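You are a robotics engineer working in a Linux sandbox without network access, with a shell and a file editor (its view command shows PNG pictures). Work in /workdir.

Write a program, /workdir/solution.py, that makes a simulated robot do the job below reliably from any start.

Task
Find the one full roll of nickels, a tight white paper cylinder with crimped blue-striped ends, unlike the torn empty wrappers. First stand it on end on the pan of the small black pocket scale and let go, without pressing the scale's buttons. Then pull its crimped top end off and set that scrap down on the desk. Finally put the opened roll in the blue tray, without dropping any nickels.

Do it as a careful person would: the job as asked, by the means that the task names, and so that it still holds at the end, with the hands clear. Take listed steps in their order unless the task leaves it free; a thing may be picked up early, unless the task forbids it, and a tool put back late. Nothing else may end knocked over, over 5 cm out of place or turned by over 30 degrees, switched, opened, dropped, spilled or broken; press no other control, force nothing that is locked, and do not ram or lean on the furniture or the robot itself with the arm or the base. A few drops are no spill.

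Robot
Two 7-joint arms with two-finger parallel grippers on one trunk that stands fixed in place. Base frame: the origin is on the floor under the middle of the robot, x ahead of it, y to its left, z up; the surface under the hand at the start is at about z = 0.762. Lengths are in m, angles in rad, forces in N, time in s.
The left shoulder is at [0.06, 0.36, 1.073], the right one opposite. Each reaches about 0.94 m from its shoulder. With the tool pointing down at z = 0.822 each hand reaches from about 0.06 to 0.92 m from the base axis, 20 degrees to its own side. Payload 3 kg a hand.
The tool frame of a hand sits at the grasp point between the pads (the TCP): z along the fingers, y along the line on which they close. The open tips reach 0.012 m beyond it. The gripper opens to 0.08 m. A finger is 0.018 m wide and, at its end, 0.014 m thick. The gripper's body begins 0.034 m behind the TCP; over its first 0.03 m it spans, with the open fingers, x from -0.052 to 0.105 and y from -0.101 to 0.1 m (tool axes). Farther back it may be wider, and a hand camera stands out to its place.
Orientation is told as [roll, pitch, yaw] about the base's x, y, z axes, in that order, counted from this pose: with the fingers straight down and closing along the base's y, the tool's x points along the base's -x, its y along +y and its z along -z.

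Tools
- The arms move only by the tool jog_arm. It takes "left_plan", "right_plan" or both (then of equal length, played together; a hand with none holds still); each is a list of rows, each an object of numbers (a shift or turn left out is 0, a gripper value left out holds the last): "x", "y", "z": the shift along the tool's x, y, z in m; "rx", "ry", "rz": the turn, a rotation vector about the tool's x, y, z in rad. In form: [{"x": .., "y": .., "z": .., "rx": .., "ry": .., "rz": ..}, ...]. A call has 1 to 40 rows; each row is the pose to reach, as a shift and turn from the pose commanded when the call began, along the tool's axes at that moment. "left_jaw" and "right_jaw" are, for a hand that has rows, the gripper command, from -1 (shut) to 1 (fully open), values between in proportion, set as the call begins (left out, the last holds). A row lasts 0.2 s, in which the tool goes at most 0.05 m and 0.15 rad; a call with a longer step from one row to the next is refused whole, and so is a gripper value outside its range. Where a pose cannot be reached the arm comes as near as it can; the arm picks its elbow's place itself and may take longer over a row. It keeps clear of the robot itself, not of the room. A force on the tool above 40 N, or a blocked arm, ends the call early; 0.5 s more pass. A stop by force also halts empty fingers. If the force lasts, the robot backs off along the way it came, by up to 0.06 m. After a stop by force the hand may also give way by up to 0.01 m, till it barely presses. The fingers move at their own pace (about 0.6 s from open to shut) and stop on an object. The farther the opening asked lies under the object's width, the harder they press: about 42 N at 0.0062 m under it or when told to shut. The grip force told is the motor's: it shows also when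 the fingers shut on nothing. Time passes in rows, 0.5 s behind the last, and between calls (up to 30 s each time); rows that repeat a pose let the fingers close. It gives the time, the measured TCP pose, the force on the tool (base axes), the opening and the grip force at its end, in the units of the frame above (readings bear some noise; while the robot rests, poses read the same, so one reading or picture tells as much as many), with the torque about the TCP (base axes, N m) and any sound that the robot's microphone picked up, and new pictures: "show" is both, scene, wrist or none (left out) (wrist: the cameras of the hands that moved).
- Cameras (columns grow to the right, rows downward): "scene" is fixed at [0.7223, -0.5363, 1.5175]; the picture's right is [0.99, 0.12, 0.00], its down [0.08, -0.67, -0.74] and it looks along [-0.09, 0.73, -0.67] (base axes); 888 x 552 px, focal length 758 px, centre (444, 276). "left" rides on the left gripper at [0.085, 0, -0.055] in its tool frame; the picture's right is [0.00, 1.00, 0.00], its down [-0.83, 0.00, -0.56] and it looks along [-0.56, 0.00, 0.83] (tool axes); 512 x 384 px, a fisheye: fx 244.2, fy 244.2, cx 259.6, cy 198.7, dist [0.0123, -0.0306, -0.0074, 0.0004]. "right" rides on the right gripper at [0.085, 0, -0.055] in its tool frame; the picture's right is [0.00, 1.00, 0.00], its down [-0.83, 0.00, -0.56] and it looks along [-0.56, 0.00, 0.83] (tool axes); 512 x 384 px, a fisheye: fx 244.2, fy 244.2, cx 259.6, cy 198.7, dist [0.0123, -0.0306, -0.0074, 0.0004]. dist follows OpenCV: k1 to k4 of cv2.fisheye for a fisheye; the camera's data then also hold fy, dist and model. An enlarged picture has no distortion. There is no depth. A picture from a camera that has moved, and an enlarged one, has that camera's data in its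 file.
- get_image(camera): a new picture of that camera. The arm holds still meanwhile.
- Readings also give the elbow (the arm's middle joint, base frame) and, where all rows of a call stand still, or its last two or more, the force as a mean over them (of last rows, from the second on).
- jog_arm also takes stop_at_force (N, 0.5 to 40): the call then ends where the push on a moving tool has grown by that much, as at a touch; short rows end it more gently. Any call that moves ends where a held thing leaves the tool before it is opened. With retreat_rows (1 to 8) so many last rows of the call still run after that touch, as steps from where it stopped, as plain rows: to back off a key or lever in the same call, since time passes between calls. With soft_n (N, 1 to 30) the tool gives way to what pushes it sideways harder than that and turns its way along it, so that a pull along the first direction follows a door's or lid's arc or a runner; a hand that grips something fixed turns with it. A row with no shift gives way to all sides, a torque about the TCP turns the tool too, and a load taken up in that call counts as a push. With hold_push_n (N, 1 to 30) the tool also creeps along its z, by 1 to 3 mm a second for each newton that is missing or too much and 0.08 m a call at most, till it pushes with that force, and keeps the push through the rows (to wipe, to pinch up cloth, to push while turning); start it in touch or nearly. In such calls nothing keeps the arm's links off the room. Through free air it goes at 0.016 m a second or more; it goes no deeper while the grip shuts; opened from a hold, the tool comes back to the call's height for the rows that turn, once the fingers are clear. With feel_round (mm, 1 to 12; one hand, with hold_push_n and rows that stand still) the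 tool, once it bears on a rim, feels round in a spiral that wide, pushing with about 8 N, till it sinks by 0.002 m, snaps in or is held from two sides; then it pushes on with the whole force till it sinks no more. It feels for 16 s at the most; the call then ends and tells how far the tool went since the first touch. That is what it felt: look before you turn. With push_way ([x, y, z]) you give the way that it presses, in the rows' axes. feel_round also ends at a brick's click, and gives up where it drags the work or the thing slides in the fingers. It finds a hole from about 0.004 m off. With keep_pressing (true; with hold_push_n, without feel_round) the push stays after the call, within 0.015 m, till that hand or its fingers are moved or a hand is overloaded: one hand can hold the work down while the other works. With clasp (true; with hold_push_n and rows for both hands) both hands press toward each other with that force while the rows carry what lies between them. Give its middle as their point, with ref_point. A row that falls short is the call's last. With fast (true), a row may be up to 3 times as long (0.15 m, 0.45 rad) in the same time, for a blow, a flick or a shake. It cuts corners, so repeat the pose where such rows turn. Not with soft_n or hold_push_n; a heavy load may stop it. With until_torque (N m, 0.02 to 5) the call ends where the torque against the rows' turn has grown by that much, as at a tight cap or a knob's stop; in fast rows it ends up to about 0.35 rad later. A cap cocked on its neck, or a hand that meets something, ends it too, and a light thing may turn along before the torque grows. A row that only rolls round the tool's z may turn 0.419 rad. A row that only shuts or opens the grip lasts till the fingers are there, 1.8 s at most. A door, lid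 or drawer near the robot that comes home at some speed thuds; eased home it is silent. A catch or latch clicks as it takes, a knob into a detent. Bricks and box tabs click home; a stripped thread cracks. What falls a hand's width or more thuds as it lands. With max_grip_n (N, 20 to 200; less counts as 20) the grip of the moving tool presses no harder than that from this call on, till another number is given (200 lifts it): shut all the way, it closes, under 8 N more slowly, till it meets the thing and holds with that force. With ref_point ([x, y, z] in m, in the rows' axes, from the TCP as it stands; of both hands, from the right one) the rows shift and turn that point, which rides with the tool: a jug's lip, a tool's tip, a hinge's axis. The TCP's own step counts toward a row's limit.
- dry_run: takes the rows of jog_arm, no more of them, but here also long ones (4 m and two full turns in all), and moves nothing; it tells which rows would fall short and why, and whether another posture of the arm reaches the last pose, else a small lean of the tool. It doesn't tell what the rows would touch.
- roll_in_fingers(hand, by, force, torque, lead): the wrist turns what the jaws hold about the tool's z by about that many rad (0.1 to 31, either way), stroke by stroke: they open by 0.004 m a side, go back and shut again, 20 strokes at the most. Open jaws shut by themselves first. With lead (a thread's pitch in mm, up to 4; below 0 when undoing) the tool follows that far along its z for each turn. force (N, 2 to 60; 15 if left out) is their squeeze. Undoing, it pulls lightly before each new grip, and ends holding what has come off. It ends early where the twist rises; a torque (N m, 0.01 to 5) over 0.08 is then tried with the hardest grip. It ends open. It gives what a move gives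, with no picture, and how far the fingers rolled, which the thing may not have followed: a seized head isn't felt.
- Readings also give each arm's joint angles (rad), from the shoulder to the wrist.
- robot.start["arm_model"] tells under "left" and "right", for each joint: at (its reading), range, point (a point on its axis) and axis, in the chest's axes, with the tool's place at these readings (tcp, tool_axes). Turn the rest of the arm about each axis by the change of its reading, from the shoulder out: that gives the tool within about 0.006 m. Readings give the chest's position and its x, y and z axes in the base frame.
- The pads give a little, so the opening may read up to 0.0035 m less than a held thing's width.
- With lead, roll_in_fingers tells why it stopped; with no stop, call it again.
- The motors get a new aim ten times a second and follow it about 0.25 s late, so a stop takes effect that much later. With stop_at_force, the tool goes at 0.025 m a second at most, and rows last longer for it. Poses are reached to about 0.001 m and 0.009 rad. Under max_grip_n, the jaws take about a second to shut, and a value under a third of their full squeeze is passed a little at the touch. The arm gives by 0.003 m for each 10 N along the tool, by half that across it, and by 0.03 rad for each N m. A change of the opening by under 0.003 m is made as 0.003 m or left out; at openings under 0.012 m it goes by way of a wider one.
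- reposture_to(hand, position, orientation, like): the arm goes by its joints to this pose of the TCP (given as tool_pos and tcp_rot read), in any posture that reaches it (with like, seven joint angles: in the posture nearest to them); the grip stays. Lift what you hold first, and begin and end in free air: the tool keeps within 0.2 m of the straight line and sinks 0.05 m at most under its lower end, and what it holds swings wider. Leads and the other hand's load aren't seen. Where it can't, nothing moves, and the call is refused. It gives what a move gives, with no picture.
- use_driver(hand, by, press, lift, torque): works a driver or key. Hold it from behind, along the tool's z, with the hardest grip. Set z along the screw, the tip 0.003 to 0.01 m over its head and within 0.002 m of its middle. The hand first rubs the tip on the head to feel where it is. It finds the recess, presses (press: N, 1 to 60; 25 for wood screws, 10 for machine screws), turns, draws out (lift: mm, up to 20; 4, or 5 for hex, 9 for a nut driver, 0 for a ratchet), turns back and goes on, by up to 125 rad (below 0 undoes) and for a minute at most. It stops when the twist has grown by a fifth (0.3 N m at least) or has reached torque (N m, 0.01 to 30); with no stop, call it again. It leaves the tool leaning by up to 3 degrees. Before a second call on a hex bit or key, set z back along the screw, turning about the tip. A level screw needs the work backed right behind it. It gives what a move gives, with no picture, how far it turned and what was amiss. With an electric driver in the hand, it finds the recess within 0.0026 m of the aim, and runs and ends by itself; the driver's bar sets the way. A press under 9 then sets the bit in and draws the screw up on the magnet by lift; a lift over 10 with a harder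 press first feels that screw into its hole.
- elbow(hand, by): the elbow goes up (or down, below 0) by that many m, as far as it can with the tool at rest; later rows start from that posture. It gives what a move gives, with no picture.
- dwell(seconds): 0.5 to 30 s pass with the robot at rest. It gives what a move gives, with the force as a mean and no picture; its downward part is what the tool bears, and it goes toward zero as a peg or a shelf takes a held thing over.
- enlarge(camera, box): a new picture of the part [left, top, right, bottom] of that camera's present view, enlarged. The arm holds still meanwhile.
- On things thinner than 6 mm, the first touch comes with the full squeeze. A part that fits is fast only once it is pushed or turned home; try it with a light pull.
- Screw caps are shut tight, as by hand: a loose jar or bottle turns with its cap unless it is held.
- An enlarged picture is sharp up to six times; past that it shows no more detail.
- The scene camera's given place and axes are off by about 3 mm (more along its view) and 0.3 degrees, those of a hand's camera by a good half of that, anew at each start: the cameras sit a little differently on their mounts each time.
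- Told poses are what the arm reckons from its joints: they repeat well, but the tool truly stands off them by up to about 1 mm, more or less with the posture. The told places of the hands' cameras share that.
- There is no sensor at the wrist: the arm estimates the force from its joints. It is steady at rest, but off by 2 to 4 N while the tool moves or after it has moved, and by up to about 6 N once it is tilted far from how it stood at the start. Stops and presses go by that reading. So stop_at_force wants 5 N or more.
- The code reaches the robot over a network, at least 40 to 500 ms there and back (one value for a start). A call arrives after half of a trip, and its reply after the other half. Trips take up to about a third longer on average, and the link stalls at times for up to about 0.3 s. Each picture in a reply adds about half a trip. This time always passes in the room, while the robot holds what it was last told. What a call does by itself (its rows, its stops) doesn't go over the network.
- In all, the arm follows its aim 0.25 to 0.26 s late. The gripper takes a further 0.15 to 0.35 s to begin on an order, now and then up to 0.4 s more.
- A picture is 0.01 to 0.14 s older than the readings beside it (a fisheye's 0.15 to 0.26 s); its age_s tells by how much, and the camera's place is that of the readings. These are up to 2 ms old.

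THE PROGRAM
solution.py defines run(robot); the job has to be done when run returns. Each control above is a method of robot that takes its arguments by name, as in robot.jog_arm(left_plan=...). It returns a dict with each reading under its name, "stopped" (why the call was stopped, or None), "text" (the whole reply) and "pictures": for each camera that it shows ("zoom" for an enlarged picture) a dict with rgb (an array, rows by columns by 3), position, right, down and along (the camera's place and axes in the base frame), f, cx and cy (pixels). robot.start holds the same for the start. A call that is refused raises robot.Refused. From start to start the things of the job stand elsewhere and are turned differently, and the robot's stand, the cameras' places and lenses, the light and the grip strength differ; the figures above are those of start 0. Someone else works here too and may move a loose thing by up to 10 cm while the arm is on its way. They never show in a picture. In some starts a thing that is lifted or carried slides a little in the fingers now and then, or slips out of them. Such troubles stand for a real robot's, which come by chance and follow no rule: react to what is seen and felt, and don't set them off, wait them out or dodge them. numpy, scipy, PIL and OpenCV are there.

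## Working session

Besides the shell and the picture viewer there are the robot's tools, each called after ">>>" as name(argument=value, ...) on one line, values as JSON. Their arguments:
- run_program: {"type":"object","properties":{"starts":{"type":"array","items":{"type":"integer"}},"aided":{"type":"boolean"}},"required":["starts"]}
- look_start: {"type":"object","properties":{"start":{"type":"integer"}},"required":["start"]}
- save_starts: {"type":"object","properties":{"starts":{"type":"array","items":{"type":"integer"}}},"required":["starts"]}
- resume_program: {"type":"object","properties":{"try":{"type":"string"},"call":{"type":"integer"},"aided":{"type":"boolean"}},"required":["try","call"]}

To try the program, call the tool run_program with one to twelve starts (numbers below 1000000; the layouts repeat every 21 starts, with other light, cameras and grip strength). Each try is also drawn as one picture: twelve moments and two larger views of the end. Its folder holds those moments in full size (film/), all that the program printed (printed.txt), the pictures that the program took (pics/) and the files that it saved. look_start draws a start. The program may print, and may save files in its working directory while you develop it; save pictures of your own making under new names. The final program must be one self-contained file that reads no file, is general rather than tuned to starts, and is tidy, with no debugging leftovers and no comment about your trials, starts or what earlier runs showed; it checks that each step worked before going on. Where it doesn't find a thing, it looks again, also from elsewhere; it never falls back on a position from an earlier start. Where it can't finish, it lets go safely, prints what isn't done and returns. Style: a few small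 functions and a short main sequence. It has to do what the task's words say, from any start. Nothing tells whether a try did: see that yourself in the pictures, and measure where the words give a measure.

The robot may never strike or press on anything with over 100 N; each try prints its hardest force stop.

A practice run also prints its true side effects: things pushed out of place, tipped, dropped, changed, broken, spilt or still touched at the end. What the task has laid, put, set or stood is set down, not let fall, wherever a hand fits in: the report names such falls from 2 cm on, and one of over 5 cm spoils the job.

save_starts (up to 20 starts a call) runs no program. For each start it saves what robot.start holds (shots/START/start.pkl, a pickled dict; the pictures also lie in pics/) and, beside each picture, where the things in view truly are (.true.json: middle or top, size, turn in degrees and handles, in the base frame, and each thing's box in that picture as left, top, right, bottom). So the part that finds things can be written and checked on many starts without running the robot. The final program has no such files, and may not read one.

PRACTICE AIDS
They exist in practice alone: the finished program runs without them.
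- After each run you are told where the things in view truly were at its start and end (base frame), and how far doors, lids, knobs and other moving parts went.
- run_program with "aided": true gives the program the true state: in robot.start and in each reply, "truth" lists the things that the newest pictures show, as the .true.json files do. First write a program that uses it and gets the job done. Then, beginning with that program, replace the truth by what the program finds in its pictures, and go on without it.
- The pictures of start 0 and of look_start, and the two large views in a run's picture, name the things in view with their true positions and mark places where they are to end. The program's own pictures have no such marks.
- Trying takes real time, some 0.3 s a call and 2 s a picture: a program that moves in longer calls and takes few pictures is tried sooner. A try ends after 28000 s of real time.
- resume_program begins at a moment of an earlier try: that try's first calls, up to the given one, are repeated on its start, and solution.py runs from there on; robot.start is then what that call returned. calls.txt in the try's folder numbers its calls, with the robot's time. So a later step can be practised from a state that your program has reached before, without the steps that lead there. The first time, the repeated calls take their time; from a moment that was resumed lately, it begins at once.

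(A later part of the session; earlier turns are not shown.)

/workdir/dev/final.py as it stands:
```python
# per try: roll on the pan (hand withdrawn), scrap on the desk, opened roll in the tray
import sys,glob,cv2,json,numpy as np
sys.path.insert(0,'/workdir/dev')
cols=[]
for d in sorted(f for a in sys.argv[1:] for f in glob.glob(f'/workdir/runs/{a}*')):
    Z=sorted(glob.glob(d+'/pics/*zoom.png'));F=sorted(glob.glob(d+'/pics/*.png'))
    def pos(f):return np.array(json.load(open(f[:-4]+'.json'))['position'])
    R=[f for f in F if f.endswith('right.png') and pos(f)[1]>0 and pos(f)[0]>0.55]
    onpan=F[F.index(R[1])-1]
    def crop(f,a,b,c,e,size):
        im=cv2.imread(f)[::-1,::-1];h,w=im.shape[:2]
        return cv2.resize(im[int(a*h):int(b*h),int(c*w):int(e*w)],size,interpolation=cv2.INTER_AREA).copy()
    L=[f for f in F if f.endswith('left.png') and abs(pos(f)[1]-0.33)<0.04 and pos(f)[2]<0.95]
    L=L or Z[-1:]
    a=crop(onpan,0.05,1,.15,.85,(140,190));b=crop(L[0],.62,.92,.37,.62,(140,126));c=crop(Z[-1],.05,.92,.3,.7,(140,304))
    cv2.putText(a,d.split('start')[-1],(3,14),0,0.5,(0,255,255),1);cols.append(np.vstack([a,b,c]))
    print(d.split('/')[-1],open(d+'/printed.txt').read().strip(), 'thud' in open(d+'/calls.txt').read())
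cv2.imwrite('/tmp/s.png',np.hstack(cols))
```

View /tmp/s.png

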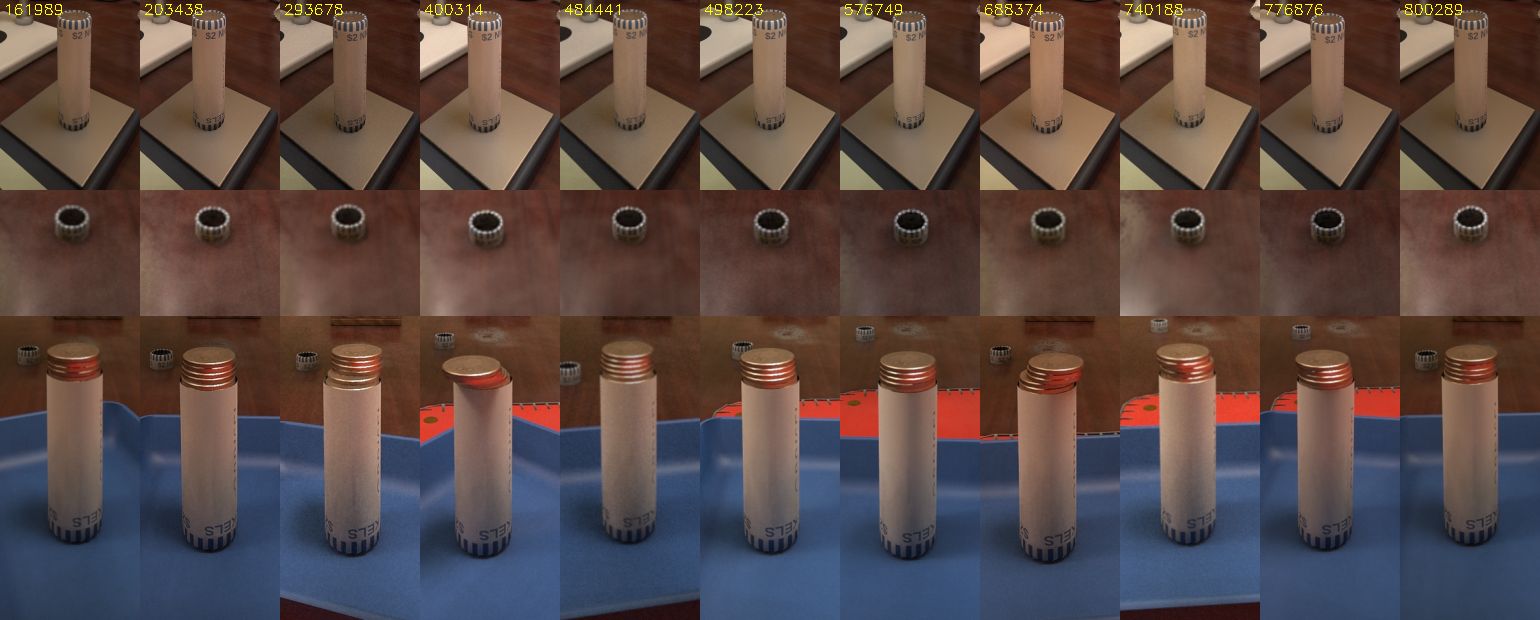

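>>> run_program(starts=[324102,352484,305819,140914,153408,317433,812833,644307,861304,783455])

```text
start 324102: the program ran to its end; ended at 112 s after 70 calls; force stops 0; side effects: none; picture: runs/037_start324102/film.png
truly, at the start (base frame, m): nickel roll middle [0.873, -0.057, 0.803], turned -90.0 degrees; scale pan top [0.75, 0.17, 0.78], turned -90.0 degrees; coin tray middle [0.553, -0.051, 0.776], turned -17.0 degrees; nickel middle [0.65, -0.31, 0.763], turned -80.0 degrees; nickel middle [0.648, -0.251, 0.763], turned -90.0 degrees; nickel middle [0.65, -0.377, 0.763], turned -100.0 degrees; small loupe lens middle [0.713, -0.328, 0.771], turned to -0.0 degrees (shut 0.0, open -170.0); folding loupe middle [0.72, -0.319, 0.771], turned -90.0 degrees; nickel middle [0.649, -0.4, 0.763], turned -75.0 degrees; large loupe lens middle [0.734, -0.287, 0.771], turned to -145.0 degrees (shut 0.0, open -170.0); nickel middle [0.649, -0.423, 0.763], turned -85.0 degrees; nickel middle [0.651, -0.187, 0.763], turned -10.0 degrees; nickel middle [0.649, -0.163, 0.763], turned -5.0 degrees; nickel middle [0.648, -0.136, 0.763], turned -12.0 degrees; nickel middle [0.653, -0.478, 0.763], turned -90.0 degrees; nickel middle [0.646, -0.11, 0.763], turned -20.0 degrees
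truly, at the end (base frame, m): nickel roll middle [0.547, -0.046, 0.807], turned -23.0 degrees; scale pan top [0.75, 0.17, 0.78], turned -90.0 degrees; coin tray middle [0.553, -0.051, 0.776], turned -17.0 degrees; nickel middle [0.644, -0.086, 0.763], turned -15.0 degrees; nickel middle [0.646, -0.11, 0.763], turned -20.0 degrees; nickel middle [0.648, -0.136, 0.763], turned -12.0 degrees; nickel middle [0.649, -0.163, 0.763], turned -5.0 degrees; nickel middle [0.651, -0.187, 0.763], turned -10.0 degrees; crimped wrapper end middle [0.5, 0.207, 0.767], turned -24.0 degrees; nickel middle [0.648, -0.251, 0.763], turned -90.0 degrees; scale tare button middle [0.678, 0.142, 0.775], slid to -0.0 (shut 0.0, open 0.002); scale power button middle [0.678, 0.198, 0.775], slid to -0.0 (shut 0.0, open 0.002); nickel middle [0.65, -0.31, 0.763], turned -80.0 degrees; pocket scale middle [0.73, 0.17, 0.767], turned -90.0 degrees; scale pan middle [0.75, 0.17, 0.779], slid to 0.0 (shut 0.0, open 0.003); large loupe lens middle [0.734, -0.287, 0.771], turned to -145.0 degrees (shut 0.0, open -170.0)
truly, parts that move: small loupe lens turns from 0 (shut) to -170 (open) degrees: -0 at the start, -0 to -0 on the way, -0 at the end; large loupe lens turns from 0 (shut) to -170 (open) degrees: -145 at the start, -145 to -145 on the way, -145 at the end; coin case lid turns from 0 (shut) to 105 (open) degrees: -0 at the start, -0 to -0 on the way, -0 at the end; focus ring turns from 0 (shut) to 180 (open) degrees: 0 at the start, 0 to 0 on the way, 0 at the end; scale power button slides from 0 (shut) to 2 (open) mm: -0 at the start, -0 to -0 on the way, -0 at the end; scale pan slides from 0 (shut) to 3 (open) mm: 0 at the start, 0 to 2.9 on the way, 0 at the end; scale tare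 button slides from 0 (shut) to 2 (open) mm: -0 at the start, -0 to -0 on the way, -0 at the end; microscope power button slides from 0 (shut) to 2 (open) mm: -0 at the start, -0 to -0 on the way, -0 at the end
Done.

start 352484: the program ran to its end; ended at 161 s after 108 calls; force stops 0; side effects: none; picture: runs/037_start352484/film.png
truly, at the start (base frame, m): nickel roll middle [0.873, -0.007, 0.803], turned -90.0 degrees; scale pan top [0.75, 0.22, 0.78], turned -90.0 degrees; coin tray middle [0.55, 0.029, 0.776], turned 180.0 degrees; nickel middle [0.648, -0.201, 0.763], turned -90.0 degrees; nickel middle [0.65, -0.26, 0.763], turned -80.0 degrees; small loupe lens middle [0.713, -0.278, 0.771], turned to -0.0 degrees (shut 0.0, open -170.0); nickel middle [0.651, -0.137, 0.763], turned -10.0 degrees; nickel middle [0.65, -0.327, 0.763], turned -100.0 degrees; folding loupe middle [0.72, -0.269, 0.771], turned -90.0 degrees; large loupe lens middle [0.734, -0.237, 0.771], turned to -145.0 degrees (shut 0.0, open -170.0); nickel middle [0.649, -0.113, 0.763], turned -5.0 degrees; nickel middle [0.649, -0.35, 0.763], turned -75.0 degrees; nickel middle [0.649, -0.373, 0.763], turned -85.0 degrees; nickel middle [0.648, -0.086, 0.763], turned -12.0 degrees; nickel middle [0.646, -0.06, 0.763], turned -20.0 degrees; nickel middle [0.644, -0.036, 0.763], turned -15.0 degrees
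truly, at the end (base frame, m): nickel roll middle [0.513, 0.017, 0.778], turned -26.0 degrees; scale pan top [0.75, 0.22, 0.78], turned -90.0 degrees; coin tray middle [0.551, 0.03, 0.776], turned 180.0 degrees; nickel middle [0.644, -0.036, 0.763], turned -15.0 degrees; nickel middle [0.646, -0.06, 0.763], turned -20.0 degrees; nickel middle [0.648, -0.086, 0.763], turned -12.0 degrees; crimped wrapper end middle [0.501, 0.204, 0.767], turned -28.0 degrees; nickel middle [0.649, -0.113, 0.763], turned -5.0 degrees; nickel middle [0.651, -0.137, 0.763], turned -10.0 degrees; scale tare button middle [0.678, 0.192, 0.775], slid to -0.0 (shut 0.0, open 0.002); scale power button middle [0.678, 0.248, 0.775], slid to -0.0 (shut 0.0, open 0.002); nickel middle [0.648, -0.201, 0.763], turned -90.0 degrees; pocket scale middle [0.73, 0.22, 0.767], turned -90.0 degrees; scale pan middle [0.75, 0.22, 0.779], slid to 0.0 (shut 0.0, open 0.003); nickel middle [0.65, -0.26, 0.763], turned -80.0 degrees; microscope power button middle [0.742, 0.335, 0.777], slid to -0.0 (shut 0.0, open 0.002)
truly, parts that move: small loupe lens turns from 0 (shut) to -170 (open) degrees: -0 at the start, -0 to -0 on the way, -0 at the end; large loupe lens turns from 0 (shut) to -170 (open) degrees: -145 at the start, -145 to -145 on the way, -145 at the end; scale power button slides from 0 (shut) to 2 (open) mm: -0 at the start, -0 to -0 on the way, -0 at the end; focus ring turns from 0 (shut) to 180 (open) degrees: 0 at the start, 0 to 0 on the way, 0 at the end; scale tare button slides from 0 (shut) to 2 (open) mm: -0 at the start, -0 to -0 on the way, -0 at the end; coin case lid turns from 0 (shut) to 105 (open) degrees: -0 at the start, -0 to -0 on the way, -0 at the end; scale pan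 slides from 0 (shut) to 3 (open) mm: 0 at the start, 0 to 2.9 on the way, 0 at the end; microscope power button slides from 0 (shut) to 2 (open) mm: -0 at the start, -0 to -0 on the way, -0 at the end
Not done: stand in tray - the right hand felt no ground where it should

start 305819: the program ran to its end; ended at 91 s after 70 calls; force stops 0; side effects: none; picture: runs/037_start305819/film.png
truly, at the start (base frame, m): nickel roll middle [0.873, -0.057, 0.803], turned -90.0 degrees; scale pan top [0.75, 0.17, 0.78], turned -90.0 degrees; coin tray middle [0.545, -0.056, 0.776], turned -104.0 degrees; scale power button middle [0.678, 0.198, 0.775], slid to -0.0 (shut 0.0, open 0.002); nickel middle [0.648, -0.251, 0.763], turned -90.0 degrees; nickel middle [0.65, -0.31, 0.763], turned -80.0 degrees; scale tare button middle [0.678, 0.142, 0.775], slid to -0.0 (shut 0.0, open 0.002); nickel middle [0.651, -0.187, 0.763], turned -10.0 degrees; nickel middle [0.649, -0.163, 0.763], turned -5.0 degrees; nickel middle [0.648, -0.136, 0.763], turned -12.0 degrees; nickel middle [0.65, -0.377, 0.763], turned -100.0 degrees; small loupe lens middle [0.713, -0.328, 0.771], turned to -0.0 degrees (shut 0.0, open -170.0); folding loupe middle [0.72, -0.319, 0.771], turned -90.0 degrees; large loupe lens middle [0.734, -0.287, 0.771], turned to -145.0 degrees (shut 0.0, open -170.0); nickel middle [0.649, -0.4, 0.763], turned -75.0 degrees; nickel middle [0.646, -0.11, 0.763], turned -20.0 degrees
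truly, at the end (base frame, m): nickel roll middle [0.542, -0.051, 0.807], turned -22.0 degrees; scale pan top [0.75, 0.17, 0.78], turned -90.0 degrees; coin tray middle [0.545, -0.056, 0.776], turned -104.0 degrees; nickel middle [0.644, -0.086, 0.763], turned -15.0 degrees; nickel middle [0.646, -0.11, 0.763], turned -20.0 degrees; nickel middle [0.648, -0.136, 0.763], turned -12.0 degrees; nickel middle [0.649, -0.163, 0.763], turned -5.0 degrees; nickel middle [0.651, -0.187, 0.763], turned -10.0 degrees; crimped wrapper end middle [0.5, 0.203, 0.767], turned -22.0 degrees; nickel middle [0.648, -0.251, 0.763], turned -90.0 degrees; scale tare button middle [0.678, 0.142, 0.775], slid to -0.0 (shut 0.0, open 0.002); scale power button middle [0.678, 0.198, 0.775], slid to -0.0 (shut 0.0, open 0.002); nickel middle [0.65, -0.31, 0.763], turned -80.0 degrees; pocket scale middle [0.73, 0.17, 0.767], turned -90.0 degrees; scale pan middle [0.75, 0.17, 0.779], slid to 0.0 (shut 0.0, open 0.003); large loupe lens middle [0.734, -0.287, 0.771], turned to -145.0 degrees (shut 0.0, open -170.0)
truly, parts that move: scale power button slides from 0 (shut) to 2 (open) mm: -0 at the start, -0 to -0 on the way, -0 at the end; scale tare button slides from 0 (shut) to 2 (open) mm: -0 at the start, -0 to -0 on the way, -0 at the end; small loupe lens turns from 0 (shut) to -170 (open) degrees: -0 at the start, -0 to -0 on the way, -0 at the end; large loupe lens turns from 0 (shut) to -170 (open) degrees: -145 at the start, -145 to -145 on the way, -145 at the end; coin case lid turns from 0 (shut) to 105 (open) degrees: -0 at the start, -0 to -0 on the way, -0 at the end; focus ring turns from 0 (shut) to 180 (open) degrees: 0 at the start, 0 to 0 on the way, 0 at the end;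 scale pan slides from 0 (shut) to 3 (open) mm: 0 at the start, 0 to 2.8 on the way, 0 at the end; microscope power button slides from 0 (shut) to 2 (open) mm: -0 at the start, -0 to -0 on the way, -0 at the end
Done.

start 140914: the program ran to its end; ended at 97 s after 70 calls; force stops 0; side effects: none; picture: runs/037_start140914/film.png
truly, at the start (base frame, m): nickel roll middle [0.873, -0.107, 0.803], turned -90.0 degrees; scale pan top [0.75, 0.12, 0.78], turned -90.0 degrees; coin tray middle [0.555, -0.197, 0.776], turned -76.0 degrees; focus ring middle [0.788, 0.29, 0.896], turned to 0.0 degrees (shut 0.0, open 180.0); coin microscope middle [0.8, 0.29, 0.896], turned -90.0 degrees; scale power button middle [0.678, 0.148, 0.775], slid to -0.0 (shut 0.0, open 0.002); scale tare button middle [0.678, 0.092, 0.775], slid to -0.0 (shut 0.0, open 0.002); scale pan middle [0.75, 0.12, 0.779], slid to 0.0 (shut 0.0, open 0.003); microscope power button middle [0.742, 0.235, 0.777], slid to -0.0 (shut 0.0, open 0.002); pocket scale middle [0.73, 0.12, 0.767], turned -90.0 degrees; nickel middle [0.602, 0.419, 0.773], turned -70.0 degrees; nickel middle [0.648, -0.301, 0.763], turned -90.0 degrees; nickel middle [0.65, -0.36, 0.763], turned -80.0 degrees; coin case lid middle [0.569, 0.435, 0.785], turned to -0.0 degrees (shut 0.0, open 105.0); nickel middle [0.65, -0.237, 0.763], turned -10.0 degrees; nickel middle [0.649, -0.213, 0.763], turned -5.0 degrees
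truly, at the end (base frame, m): nickel roll middle [0.553, -0.189, 0.806], turned -18.0 degrees; scale pan top [0.75, 0.12, 0.78], turned -90.0 degrees; coin tray middle [0.555, -0.197, 0.776], turned -76.0 degrees; nickel middle [0.65, -0.237, 0.763], turned -10.0 degrees; nickel middle [0.649, -0.213, 0.763], turned -5.0 degrees; nickel middle [0.648, -0.186, 0.763], turned -12.0 degrees; nickel middle [0.648, -0.301, 0.763], turned -90.0 degrees; nickel middle [0.646, -0.16, 0.763], turned -20.0 degrees; nickel middle [0.644, -0.136, 0.763], turned -15.0 degrees; nickel middle [0.65, -0.36, 0.763], turned -80.0 degrees; large loupe lens middle [0.734, -0.337, 0.771], turned to -145.0 degrees (shut 0.0, open -170.0); folding loupe middle [0.72, -0.369, 0.771], turned -90.0 degrees; small loupe lens middle [0.713, -0.378, 0.771], turned to -0.0 degrees (shut 0.0, open -170.0); scale tare button middle [0.678, 0.092, 0.775], slid to -0.0 (shut 0.0, open 0.002); scale power button middle [0.678, 0.148, 0.775], slid to -0.0 (shut 0.0, open 0.002); pocket scale middle [0.73, 0.12, 0.767], turned -90.0 degrees
truly, parts that move: focus ring turns from 0 (shut) to 180 (open) degrees: 0 at the start, 0 to 0 on the way, 0 at the end; scale power button slides from 0 (shut) to 2 (open) mm: -0 at the start, -0 to -0 on the way, -0 at the end; scale tare button slides from 0 (shut) to 2 (open) mm: -0 at the start, -0 to -0 on the way, -0 at the end; scale pan slides from 0 (shut) to 3 (open) mm: 0 at the start, 0 to 3 on the way, 0 at the end; microscope power button slides from 0 (shut) to 2 (open) mm: -0 at the start, -0 to -0 on the way, -0 at the end; coin case lid turns from 0 (shut) to 105 (open) degrees: -0 at the start, -0 to -0 on the way, -0 at the end; large loupe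 lens turns from 0 (shut) to -170 (open) degrees: -145 at the start, -145 to -145 on the way, -145 at the end; small loupe lens turns from 0 (shut) to -170 (open) degrees: -0 at the start, -0 to -0 on the way, -0 at the end
Done.

start 153408: the program ran to its end; ended at 98 s after 70 calls; force stops 0; side effects: none; picture: runs/037_start153408/film.png
truly, at the start (base frame, m): nickel roll middle [0.873, -0.007, 0.803], turned -90.0 degrees; scale pan top [0.75, 0.22, 0.78], turned -90.0 degrees; coin tray middle [0.54, -0.068, 0.776], turned 99.0 degrees; scale tare button middle [0.678, 0.192, 0.775], slid to -0.0 (shut 0.0, open 0.002); scale power button middle [0.678, 0.248, 0.775], slid to -0.0 (shut 0.0, open 0.002); nickel middle [0.65, -0.26, 0.763], turned -80.0 degrees; nickel middle [0.648, -0.201, 0.763], turned -90.0 degrees; small loupe lens middle [0.713, -0.278, 0.771], turned to -0.0 degrees (shut 0.0, open -170.0); folding loupe middle [0.72, -0.269, 0.771], turned -90.0 degrees; large loupe lens middle [0.734, -0.237, 0.771], turned to -145.0 degrees (shut 0.0, open -170.0); nickel middle [0.65, -0.327, 0.763], turned -100.0 degrees; nickel middle [0.651, -0.137, 0.763], turned -10.0 degrees; nickel middle [0.649, -0.35, 0.763], turned -75.0 degrees; pocket scale middle [0.73, 0.22, 0.767], turned -90.0 degrees; nickel middle [0.649, -0.113, 0.763], turned -5.0 degrees; scale pan middle [0.75, 0.22, 0.779], slid to 0.0 (shut 0.0, open 0.003)
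truly, at the end (base frame, m): nickel roll middle [0.538, -0.061, 0.806], turned -28.0 degrees; scale pan top [0.75, 0.22, 0.78], turned -90.0 degrees; coin tray middle [0.54, -0.068, 0.776], turned 99.0 degrees; nickel middle [0.649, -0.113, 0.763], turned -5.0 degrees; nickel middle [0.648, -0.086, 0.763], turned -12.0 degrees; nickel middle [0.651, -0.137, 0.763], turned -10.0 degrees; nickel middle [0.646, -0.06, 0.763], turned -20.0 degrees; nickel middle [0.644, -0.036, 0.763], turned -15.0 degrees; nickel middle [0.648, -0.201, 0.763], turned -90.0 degrees; nickel middle [0.65, -0.26, 0.763], turned -80.0 degrees; crimped wrapper end middle [0.501, 0.201, 0.767], turned -28.0 degrees; scale tare button middle [0.678, 0.192, 0.775], slid to -0.0 (shut 0.0, open 0.002); large loupe lens middle [0.734, -0.237, 0.771], turned to -145.0 degrees (shut 0.0, open -170.0); folding loupe middle [0.72, -0.269, 0.771], turned -90.0 degrees; small loupe lens middle [0.713, -0.278, 0.771], turned to -0.0 degrees (shut 0.0, open -170.0); nickel middle [0.65, -0.327, 0.763], turned -100.0 degrees
truly, parts that move: scale tare button slides from 0 (shut) to 2 (open) mm: -0 at the start, -0 to -0 on the way, -0 at the end; scale power button slides from 0 (shut) to 2 (open) mm: -0 at the start, -0 to -0 on the way, -0 at the end; small loupe lens turns from 0 (shut) to -170 (open) degrees: -0 at the start, -0 to -0 on the way, -0 at the end; large loupe lens turns from 0 (shut) to -170 (open) degrees: -145 at the start, -145 to -145 on the way, -145 at the end; scale pan slides from 0 (shut) to 3 (open) mm: 0 at the start, 0 to 3 on the way, 0 at the end; focus ring turns from 0 (shut) to 180 (open) degrees: 0 at the start, 0 to 0 on the way, 0 at the end; coin case lid turns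 from 0 (shut) to 105 (open) degrees: -0 at the start, -0 to -0 on the way, -0 at the end; microscope power button slides from 0 (shut) to 2 (open) mm: -0 at the start, -0 to -0 on the way, -0 at the end
Done.

start 317433: the program ran to its end; ended at 103 s after 70 calls; force stops 0; side effects: none; picture: runs/037_start317433/film.png
truly, at the start (base frame, m): nickel roll middle [0.873, -0.057, 0.803], turned -90.0 degrees; scale pan top [0.75, 0.17, 0.78], turned -90.0 degrees; coin tray middle [0.557, -0.195, 0.776], turned -73.0 degrees; nickel middle [0.648, -0.251, 0.763], turned -90.0 degrees; nickel middle [0.65, -0.31, 0.763], turned -80.0 degrees; nickel middle [0.651, -0.187, 0.763], turned -10.0 degrees; nickel middle [0.65, -0.377, 0.763], turned -100.0 degrees; scale power button middle [0.678, 0.198, 0.775], slid to -0.0 (shut 0.0, open 0.002); small loupe lens middle [0.713, -0.328, 0.771], turned to -0.0 degrees (shut 0.0, open -170.0); nickel middle [0.649, -0.163, 0.763], turned -5.0 degrees; scale tare button middle [0.678, 0.142, 0.775], slid to -0.0 (shut 0.0, open 0.002); nickel middle [0.649, -0.4, 0.763], turned -75.0 degrees; folding loupe middle [0.72, -0.319, 0.771], turned -90.0 degrees; large loupe lens middle [0.734, -0.287, 0.771], turned to -145.0 degrees (shut 0.0, open -170.0); nickel middle [0.649, -0.423, 0.763], turned -85.0 degrees; nickel middle [0.648, -0.136, 0.763], turned -12.0 degrees
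truly, at the end (base frame, m): nickel roll middle [0.555, -0.189, 0.807], turned -21.0 degrees; scale pan top [0.75, 0.17, 0.78], turned -90.0 degrees; coin tray middle [0.557, -0.195, 0.776], turned -72.0 degrees; nickel middle [0.648, -0.251, 0.763], turned -90.0 degrees; nickel middle [0.651, -0.187, 0.763], turned -10.0 degrees; nickel middle [0.65, -0.31, 0.763], turned -80.0 degrees; nickel middle [0.649, -0.163, 0.763], turned -5.0 degrees; nickel middle [0.648, -0.136, 0.763], turned -12.0 degrees; nickel middle [0.646, -0.11, 0.763], turned -20.0 degrees; nickel middle [0.65, -0.377, 0.763], turned -100.0 degrees; nickel middle [0.644, -0.086, 0.763], turned -15.0 degrees; small loupe lens middle [0.713, -0.328, 0.771], turned to -0.0 degrees (shut 0.0, open -170.0); folding loupe middle [0.72, -0.319, 0.771], turned -90.0 degrees; large loupe lens middle [0.734, -0.287, 0.771], turned to -145.0 degrees (shut 0.0, open -170.0); nickel middle [0.649, -0.4, 0.763], turned -75.0 degrees; nickel middle [0.649, -0.423, 0.763], turned -85.0 degrees
truly, parts that move: scale power button slides from 0 (shut) to 2 (open) mm: -0 at the start, -0 to -0 on the way, -0 at the end; small loupe lens turns from 0 (shut) to -170 (open) degrees: -0 at the start, -0 to -0 on the way, -0 at the end; scale tare button slides from 0 (shut) to 2 (open) mm: -0 at the start, -0 to -0 on the way, -0 at the end; large loupe lens turns from 0 (shut) to -170 (open) degrees: -145 at the start, -145 to -145 on the way, -145 at the end; coin case lid turns from 0 (shut) to 105 (open) degrees: -0 at the start, -0 to -0 on the way, -0 at the end; focus ring turns from 0 (shut) to 180 (open) degrees: 0 at the start, 0 to 0 on the way, 0 at the end; scale pan slides from 0 (shut) to 3 (open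) mm: 0 at the start, 0 to 2.9 on the way, 0 at the end; microscope power button slides from 0 (shut) to 2 (open) mm: -0 at the start, -0 to -0 on the way, -0 at the end
Done.

start 812833: the program ran to its end; ended at 113 s after 73 calls; force stops 0; side effects: none; picture: runs/037_start812833/film.png
truly, at the start (base frame, m): nickel roll middle [0.873, -0.007, 0.803], turned -90.0 degrees; scale pan top [0.75, 0.22, 0.78], turned -90.0 degrees; coin tray middle [0.548, -0.01, 0.776], turned 44.0 degrees; focus ring middle [0.788, 0.39, 0.896], turned to 0.0 degrees (shut 0.0, open 180.0); scale power button middle [0.678, 0.248, 0.775], slid to -0.0 (shut 0.0, open 0.002); scale tare button middle [0.678, 0.192, 0.775], slid to -0.0 (shut 0.0, open 0.002); coin microscope middle [0.8, 0.39, 0.896], turned -90.0 degrees; coin case lid middle [0.569, 0.535, 0.785], turned to -0.0 degrees (shut 0.0, open 105.0); microscope power button middle [0.742, 0.335, 0.777], slid to -0.0 (shut 0.0, open 0.002); nickel middle [0.602, 0.519, 0.773], turned -70.0 degrees; coin case middle [0.57, 0.535, 0.77], turned -90.0 degrees; pocket scale middle [0.73, 0.22, 0.767], turned -90.0 degrees; scale pan middle [0.75, 0.22, 0.779], slid to 0.0 (shut 0.0, open 0.003); nickel middle [0.602, 0.551, 0.773], turned -80.0 degrees; nickel middle [0.65, -0.26, 0.763], turned -80.0 degrees; nickel middle [0.648, -0.201, 0.763], turned -90.0 degrees
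truly, at the end (base frame, m): nickel roll middle [0.547, -0.004, 0.807], turned -28.0 degrees; scale pan top [0.75, 0.22, 0.78], turned -90.0 degrees; coin tray middle [0.548, -0.01, 0.776], turned 44.0 degrees; nickel middle [0.644, -0.036, 0.763], turned -15.0 degrees; nickel middle [0.646, -0.06, 0.763], turned -20.0 degrees; nickel middle [0.648, -0.086, 0.763], turned -12.0 degrees; nickel middle [0.649, -0.113, 0.763], turned -5.0 degrees; nickel middle [0.651, -0.137, 0.763], turned -10.0 degrees; nickel middle [0.648, -0.201, 0.763], turned -90.0 degrees; nickel middle [0.65, -0.26, 0.763], turned -80.0 degrees; crimped wrapper end middle [0.501, 0.202, 0.767], turned -28.0 degrees; large loupe lens middle [0.734, -0.237, 0.771], turned to -145.0 degrees (shut 0.0, open -170.0); scale tare button middle [0.678, 0.192, 0.775], slid to -0.0 (shut 0.0, open 0.002); folding loupe middle [0.72, -0.269, 0.771], turned -90.0 degrees; small loupe lens middle [0.713, -0.278, 0.771], turned to -0.0 degrees (shut 0.0, open -170.0); scale power button middle [0.678, 0.248, 0.775], slid to -0.0 (shut 0.0, open 0.002)
truly, parts that move: focus ring turns from 0 (shut) to 180 (open) degrees: 0 at the start, 0 to 0 on the way, 0 at the end; scale power button slides from 0 (shut) to 2 (open) mm: -0 at the start, -0 to -0 on the way, -0 at the end; scale tare button slides from 0 (shut) to 2 (open) mm: -0 at the start, -0 to -0 on the way, -0 at the end; coin case lid turns from 0 (shut) to 105 (open) degrees: -0 at the start, -0 to -0 on the way, -0 at the end; microscope power button slides from 0 (shut) to 2 (open) mm: -0 at the start, -0 to -0 on the way, -0 at the end; scale pan slides from 0 (shut) to 3 (open) mm: 0 at the start, 0 to 3 on the way, 0 at the end; small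 loupe lens turns from 0 (shut) to -170 (open) degrees: -0 at the start, -0 to -0 on the way, -0 at the end; large loupe lens turns from 0 (shut) to -170 (open) degrees: -145 at the start, -145 to -145 on the way, -145 at the end
All steps taken, but something was heard to fall.

start 644307: the program ran to its end; ended at 103 s after 72 calls; force stops 0; side effects: none; picture: runs/037_start644307/film.png
truly, at the start (base frame, m): nickel roll middle [0.873, -0.056, 0.803], turned -90.0 degrees; scale pan top [0.75, 0.17, 0.78], turned -90.0 degrees; coin tray middle [0.584, -0.014, 0.777], turned 174.0 degrees; scale power button middle [0.678, 0.198, 0.775], slid to -0.0 (shut 0.0, open 0.002); scale tare button middle [0.678, 0.142, 0.775], slid to -0.0 (shut 0.0, open 0.002); focus ring middle [0.788, 0.34, 0.896], turned to 0.0 degrees (shut 0.0, open 180.0); nickel middle [0.648, -0.251, 0.763], turned -90.0 degrees; nickel middle [0.651, -0.31, 0.763], turned -80.0 degrees; pocket scale middle [0.73, 0.17, 0.767], turned -90.0 degrees; microscope power button middle [0.742, 0.285, 0.777], slid to -0.0 (shut 0.0, open 0.002); coin case lid middle [0.569, 0.485, 0.785], turned to -0.0 degrees (shut 0.0, open 105.0); scale pan middle [0.75, 0.17, 0.779], slid to 0.0 (shut 0.0, open 0.003); nickel middle [0.65, -0.377, 0.763], turned -100.0 degrees; nickel middle [0.602, 0.469, 0.773], turned -70.0 degrees; nickel middle [0.651, -0.187, 0.763], turned -10.0 degrees; coin microscope middle [0.8, 0.34, 0.896], turned -90.0 degrees
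truly, at the end (base frame, m): nickel roll middle [0.585, -0.008, 0.807], turned -23.0 degrees; scale pan top [0.75, 0.17, 0.78], turned -90.0 degrees; coin tray middle [0.584, -0.014, 0.777], turned 174.0 degrees; nickel middle [0.644, -0.086, 0.763], turned -15.0 degrees; nickel middle [0.646, -0.11, 0.763], turned -20.0 degrees; nickel middle [0.648, -0.136, 0.763], turned -12.0 degrees; nickel middle [0.649, -0.162, 0.763], turned -5.0 degrees; nickel middle [0.651, -0.187, 0.763], turned -10.0 degrees; nickel middle [0.648, -0.251, 0.763], turned -90.0 degrees; scale tare button middle [0.678, 0.142, 0.775], slid to -0.0 (shut 0.0, open 0.002); crimped wrapper end middle [0.501, 0.202, 0.767], turned -23.0 degrees; nickel middle [0.651, -0.31, 0.763], turned -80.0 degrees; scale power button middle [0.678, 0.198, 0.775], slid to -0.0 (shut 0.0, open 0.002); pocket scale middle [0.73, 0.17, 0.767], turned -90.0 degrees; large loupe lens middle [0.734, -0.287, 0.771], turned to -145.0 degrees (shut 0.0, open -170.0); scale pan middle [0.75, 0.17, 0.779], slid to 0.0 (shut 0.0, open 0.003)
truly, parts that move: scale power button slides from 0 (shut) to 2 (open) mm: -0 at the start, -0 to -0 on the way, -0 at the end; scale tare button slides from 0 (shut) to 2 (open) mm: -0 at the start, -0 to -0 on the way, -0 at the end; focus ring turns from 0 (shut) to 180 (open) degrees: 0 at the start, 0 to 0 on the way, 0 at the end; microscope power button slides from 0 (shut) to 2 (open) mm: -0 at the start, -0 to -0 on the way, -0 at the end; coin case lid turns from 0 (shut) to 105 (open) degrees: -0 at the start, -0 to -0 on the way, -0 at the end; scale pan slides from 0 (shut) to 3 (open) mm: 0 at the start, 0 to 2.8 on the way, 0 at the end; large loupe lens turns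 from 0 (shut) to -170 (open) degrees: -145 at the start, -145 to -145 on the way, -145 at the end
Done.

start 861304: the program ran to its end; ended at 136 s after 72 calls; force stops 0; side effects: none; picture: runs/037_start861304/film.png
truly, at the start (base frame, m): nickel roll middle [0.873, -0.057, 0.803], turned -90.0 degrees; scale pan top [0.75, 0.17, 0.78], turned -90.0 degrees; coin tray middle [0.529, -0.037, 0.776], turned -91.0 degrees; scale power button middle [0.678, 0.198, 0.775], slid to -0.0 (shut 0.0, open 0.002); focus ring middle [0.788, 0.34, 0.896], turned to 0.0 degrees (shut 0.0, open 180.0); scale tare button middle [0.678, 0.142, 0.775], slid to -0.0 (shut 0.0, open 0.002); microscope power button middle [0.742, 0.285, 0.777], slid to -0.0 (shut 0.0, open 0.002); coin microscope middle [0.8, 0.34, 0.896], turned -90.0 degrees; pocket scale middle [0.73, 0.17, 0.767], turned -90.0 degrees; scale pan middle [0.75, 0.17, 0.779], slid to 0.0 (shut 0.0, open 0.003); coin case lid middle [0.569, 0.485, 0.785], turned to -0.0 degrees (shut 0.0, open 105.0); nickel middle [0.602, 0.469, 0.773], turned -70.0 degrees; nickel middle [0.648, -0.251, 0.763], turned -90.0 degrees; coin case middle [0.57, 0.485, 0.77], turned -90.0 degrees; nickel middle [0.65, -0.31, 0.763], turned -80.0 degrees; nickel middle [0.651, -0.187, 0.763], turned -10.0 degrees
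truly, at the end (base frame, m): nickel roll middle [0.53, -0.017, 0.806], turned -23.0 degrees; scale pan top [0.75, 0.17, 0.78], turned -90.0 degrees; coin tray middle [0.529, -0.037, 0.776], turned -91.0 degrees; nickel middle [0.644, -0.086, 0.763], turned -15.0 degrees; nickel middle [0.646, -0.11, 0.763], turned -20.0 degrees; nickel middle [0.648, -0.136, 0.763], turned -12.0 degrees; nickel middle [0.649, -0.163, 0.763], turned -5.0 degrees; nickel middle [0.651, -0.187, 0.763], turned -10.0 degrees; nickel middle [0.648, -0.251, 0.763], turned -90.0 degrees; crimped wrapper end middle [0.5, 0.205, 0.767], turned -23.0 degrees; scale tare button middle [0.678, 0.142, 0.775], slid to -0.0 (shut 0.0, open 0.002); nickel middle [0.65, -0.31, 0.763], turned -80.0 degrees; coin case lid middle [0.569, 0.485, 0.785], turned to -0.0 degrees (shut 0.0, open 105.0); focus ring middle [0.788, 0.34, 0.896], turned to 0.0 degrees (shut 0.0, open 180.0); large loupe lens middle [0.734, -0.287, 0.771], turned to -145.0 degrees (shut 0.0, open -170.0); nickel middle [0.602, 0.469, 0.773], turned -70.0 degrees
truly, parts that move: scale power button slides from 0 (shut) to 2 (open) mm: -0 at the start, -0 to -0 on the way, -0 at the end; focus ring turns from 0 (shut) to 180 (open) degrees: 0 at the start, 0 to 0 on the way, 0 at the end; scale tare button slides from 0 (shut) to 2 (open) mm: -0 at the start, -0 to -0 on the way, -0 at the end; microscope power button slides from 0 (shut) to 2 (open) mm: -0 at the start, -0 to -0 on the way, -0 at the end; scale pan slides from 0 (shut) to 3 (open) mm: 0 at the start, 0 to 2.7 on the way, 0 at the end; coin case lid turns from 0 (shut) to 105 (open) degrees: -0 at the start, -0 to -0 on the way, -0 at the end; large loupe lens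 turns from 0 (shut) to -170 (open) degrees: -145 at the start, -145 to -145 on the way, -145 at the end
All steps taken, but something was heard to fall.

start 783455: the program ran to its end; ended at 96 s after 70 calls; force stops 0; side effects: none; picture: runs/037_start783455/film.png
truly, at the start (base frame, m): nickel roll middle [0.873, -0.007, 0.803], turned -90.0 degrees; scale pan top [0.75, 0.22, 0.78], turned -90.0 degrees; coin tray middle [0.561, -0.055, 0.776], turned -91.0 degrees; scale power button middle [0.678, 0.248, 0.775], slid to -0.0 (shut 0.0, open 0.002); scale tare button middle [0.678, 0.192, 0.775], slid to -0.0 (shut 0.0, open 0.002); nickel middle [0.648, -0.201, 0.763], turned -90.0 degrees; nickel middle [0.651, -0.137, 0.763], turned -10.0 degrees; nickel middle [0.65, -0.26, 0.763], turned -80.0 degrees; nickel middle [0.649, -0.113, 0.763], turned -5.0 degrees; nickel middle [0.648, -0.086, 0.763], turned -12.0 degrees; focus ring middle [0.788, 0.39, 0.896], turned to 0.0 degrees (shut 0.0, open 180.0); nickel middle [0.646, -0.06, 0.763], turned -20.0 degrees; nickel middle [0.65, -0.327, 0.763], turned -100.0 degrees; small loupe lens middle [0.713, -0.278, 0.771], turned to -0.0 degrees (shut 0.0, open -170.0); pocket scale middle [0.73, 0.22, 0.767], turned -90.0 degrees; folding loupe middle [0.72, -0.269, 0.771], turned -90.0 degrees
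truly, at the end (base frame, m): nickel roll middle [0.555, -0.04, 0.806], turned -28.0 degrees; scale pan top [0.75, 0.22, 0.78], turned -90.0 degrees; coin tray middle [0.561, -0.055, 0.776], turned -91.0 degrees; nickel middle [0.648, -0.086, 0.763], turned -12.0 degrees; nickel middle [0.649, -0.113, 0.763], turned -5.0 degrees; nickel middle [0.646, -0.06, 0.763], turned -20.0 degrees; nickel middle [0.651, -0.137, 0.763], turned -10.0 degrees; nickel middle [0.644, -0.036, 0.763], turned -15.0 degrees; nickel middle [0.648, -0.201, 0.763], turned -90.0 degrees; nickel middle [0.65, -0.26, 0.763], turned -80.0 degrees; crimped wrapper end middle [0.5, 0.203, 0.767], turned -28.0 degrees; scale tare button middle [0.678, 0.192, 0.775], slid to -0.0 (shut 0.0, open 0.002); large loupe lens middle [0.734, -0.237, 0.771], turned to -145.0 degrees (shut 0.0, open -170.0); folding loupe middle [0.72, -0.269, 0.771], turned -90.0 degrees; small loupe lens middle [0.713, -0.278, 0.771], turned to -0.0 degrees (shut 0.0, open -170.0); scale power button middle [0.678, 0.248, 0.775], slid to -0.0 (shut 0.0, open 0.002)
truly, parts that move: scale power button slides from 0 (shut) to 2 (open) mm: -0 at the start, -0 to -0 on the way, -0 at the end; scale tare button slides from 0 (shut) to 2 (open) mm: -0 at the start, -0 to -0 on the way, -0 at the end; focus ring turns from 0 (shut) to 180 (open) degrees: 0 at the start, 0 to 0 on the way, 0 at the end; small loupe lens turns from 0 (shut) to -170 (open) degrees: -0 at the start, -0 to -0 on the way, -0 at the end; coin case lid turns from 0 (shut) to 105 (open) degrees: -0 at the start, -0 to -0 on the way, -0 at the end; microscope power button slides from 0 (shut) to 2 (open) mm: -0 at the start, -0 to -0 on the way,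 -0 at the end; scale pan slides from 0 (shut) to 3 (open) mm: 0 at the start, 0 to 2.8 on the way, 0 at the end; large loupe lens turns from 0 (shut) to -170 (open) degrees: -145 at the start, -145 to -145 on the way, -145 at the end
Done.
```

```bash
cd /workdir && python3 dev/final.py 037; ls runs/037_start352484 runs/037_start352484/pics; cut -c1-200 runs/037_start352484/calls.txt | sed -n 30,110p
```

```text
037_start140914 Done. False
037_start153408 Done. False
037_start305819 Done. False
037_start317433 Done. False
037_start324102 Done. False
037_start352484 Not done: stand in tray - the right hand felt no ground where it should False
037_start644307 Done. False
037_start783455 Done. False
037_start812833 All steps taken, but something was heard to fall. False
037_start861304 All steps taken, but something was heard to fall. False
runs/037_start352484:
calls.txt
film
film.png
pics
printed.txt
solution.py

runs/037_start352484/pics:
000_left.json
000_left.png
000_right.json
000_right.png
000_scene.json
000_scene.png
002_left.json
002_left.png
004_right.json
004_right.png
006_right.json
006_right.png
008_zoom.json
008_zoom.png
010_zoom.json
010_zoom.png
013_zoom.json
013_zoom.png
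015_zoom.json
015_zoom.png
019_zoom.json
019_zoom.png
022_zoom.json
022_zoom.png
023_right.json
023_right.png
031_zoom.json
031_zoom.png
032_right.json
032_right.png
033_zoom.json
033_zoom.png
035_zoom.json
035_zoom.png
038_zoom.json
038_zoom.png
040_zoom.json
040_zoom.png
044_zoom.json
044_zoom.png
047_zoom.json
047_zoom.png
049_left.json
049_left.png
052_zoom.json
052_zoom.png
053_zoom.json
053_zoom.png
064_left.json
064_left.png
074_left.json
074_left.png
077_zoom.json
077_zoom.png
079_left.json
079_left.png
088_zoom.json
088_zoom.png
090_left.json
090_left.png
098_zoom.json
098_zoom.png
101_left.json
101_left.png
109_zoom.json
109_zoom.png
111_left.json
111_left.png
119_zoom.json
119_zoom.png
122_left.json
122_left.png
30 39.0 s jog_arm
31 39.3 s enlarge
32 41.1 s jog_arm
33 41.4 s enlarge
34 44.4 s jog_arm
35 45.8 s jog_arm
36 46.0 s enlarge
37 50.7 s jog_arm
38 51.0 s enlarge
39 55.6 s jog_arm
40 55.9 s get_image
41 57.7 s jog_arm
42 58.0 s enlarge
43 58.5 s enlarge
44 60.3 s jog_arm
45 62.6 s jog_arm
46 65.0 s jog_arm
47 68.3 s jog_arm
48 69.8 s jog_arm
49 72.0 s jog_arm
50 76.6 s jog_arm
51 76.9 s get_image
52 81.4 s jog_arm
53 83.0 s jog_arm
54 84.1 s jog_arm
55 87.7 s jog_arm
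56 90.1 s jog_arm
57 92.1 s jog_arm
58 93.7 s jog_arm
59 94.0 s get_image
60 95.3 s jog_arm
61 95.6 s enlarge
62 97.4 s jog_arm
63 97.7 s get_image
64 99.5 s jog_arm
65 101.1 s jog_arm
66 102.7 s jog_arm
67 104.2 s jog_arm
68 106.0 s jog_arm
69 107.2 s jog_arm
70 107.5 s enlarge
71 108.7 s jog_arm
72 109.0 s get_image
73 110.8 s jog_arm
74 112.4 s jog_arm
75 114.0 s jog_arm
76 115.5 s jog_arm
77 117.4 s jog_arm
78 118.6 s jog_arm
79 118.9 s enlarge
80 120.2 s jog_arm
81 120.4 s get_image
82 122.2 s jog_arm
83 123.8 s jog_arm
84 125.4 s jog_arm
85 127.0 s jog_arm
86 128.8 s jog_arm
87 130.0 s jog_arm
88 130.3 s enlarge
89 131.5 s jog_arm
90 131.8 s get_image
91 133.6 s jog_arm
92 135.2 s jog_arm
93 136.7 s jog_arm
94 138.4 s jog_arm
95 140.2 s jog_arm
96 141.4 s jog_arm
97 141.6 s enlarge
98 142.8 s jog_arm
99 143.1 s get_image
100 144.9 s jog_arm
101 146.5 s jog_arm
102 148.1 s jog_arm
103 149.7 s jog_arm
104 151.4 s jog_arm
105 154.8 s jog_arm
106 157.3 s jog_arm
107 159.1 s jog_arm
108 160.7 s jog_arm
```

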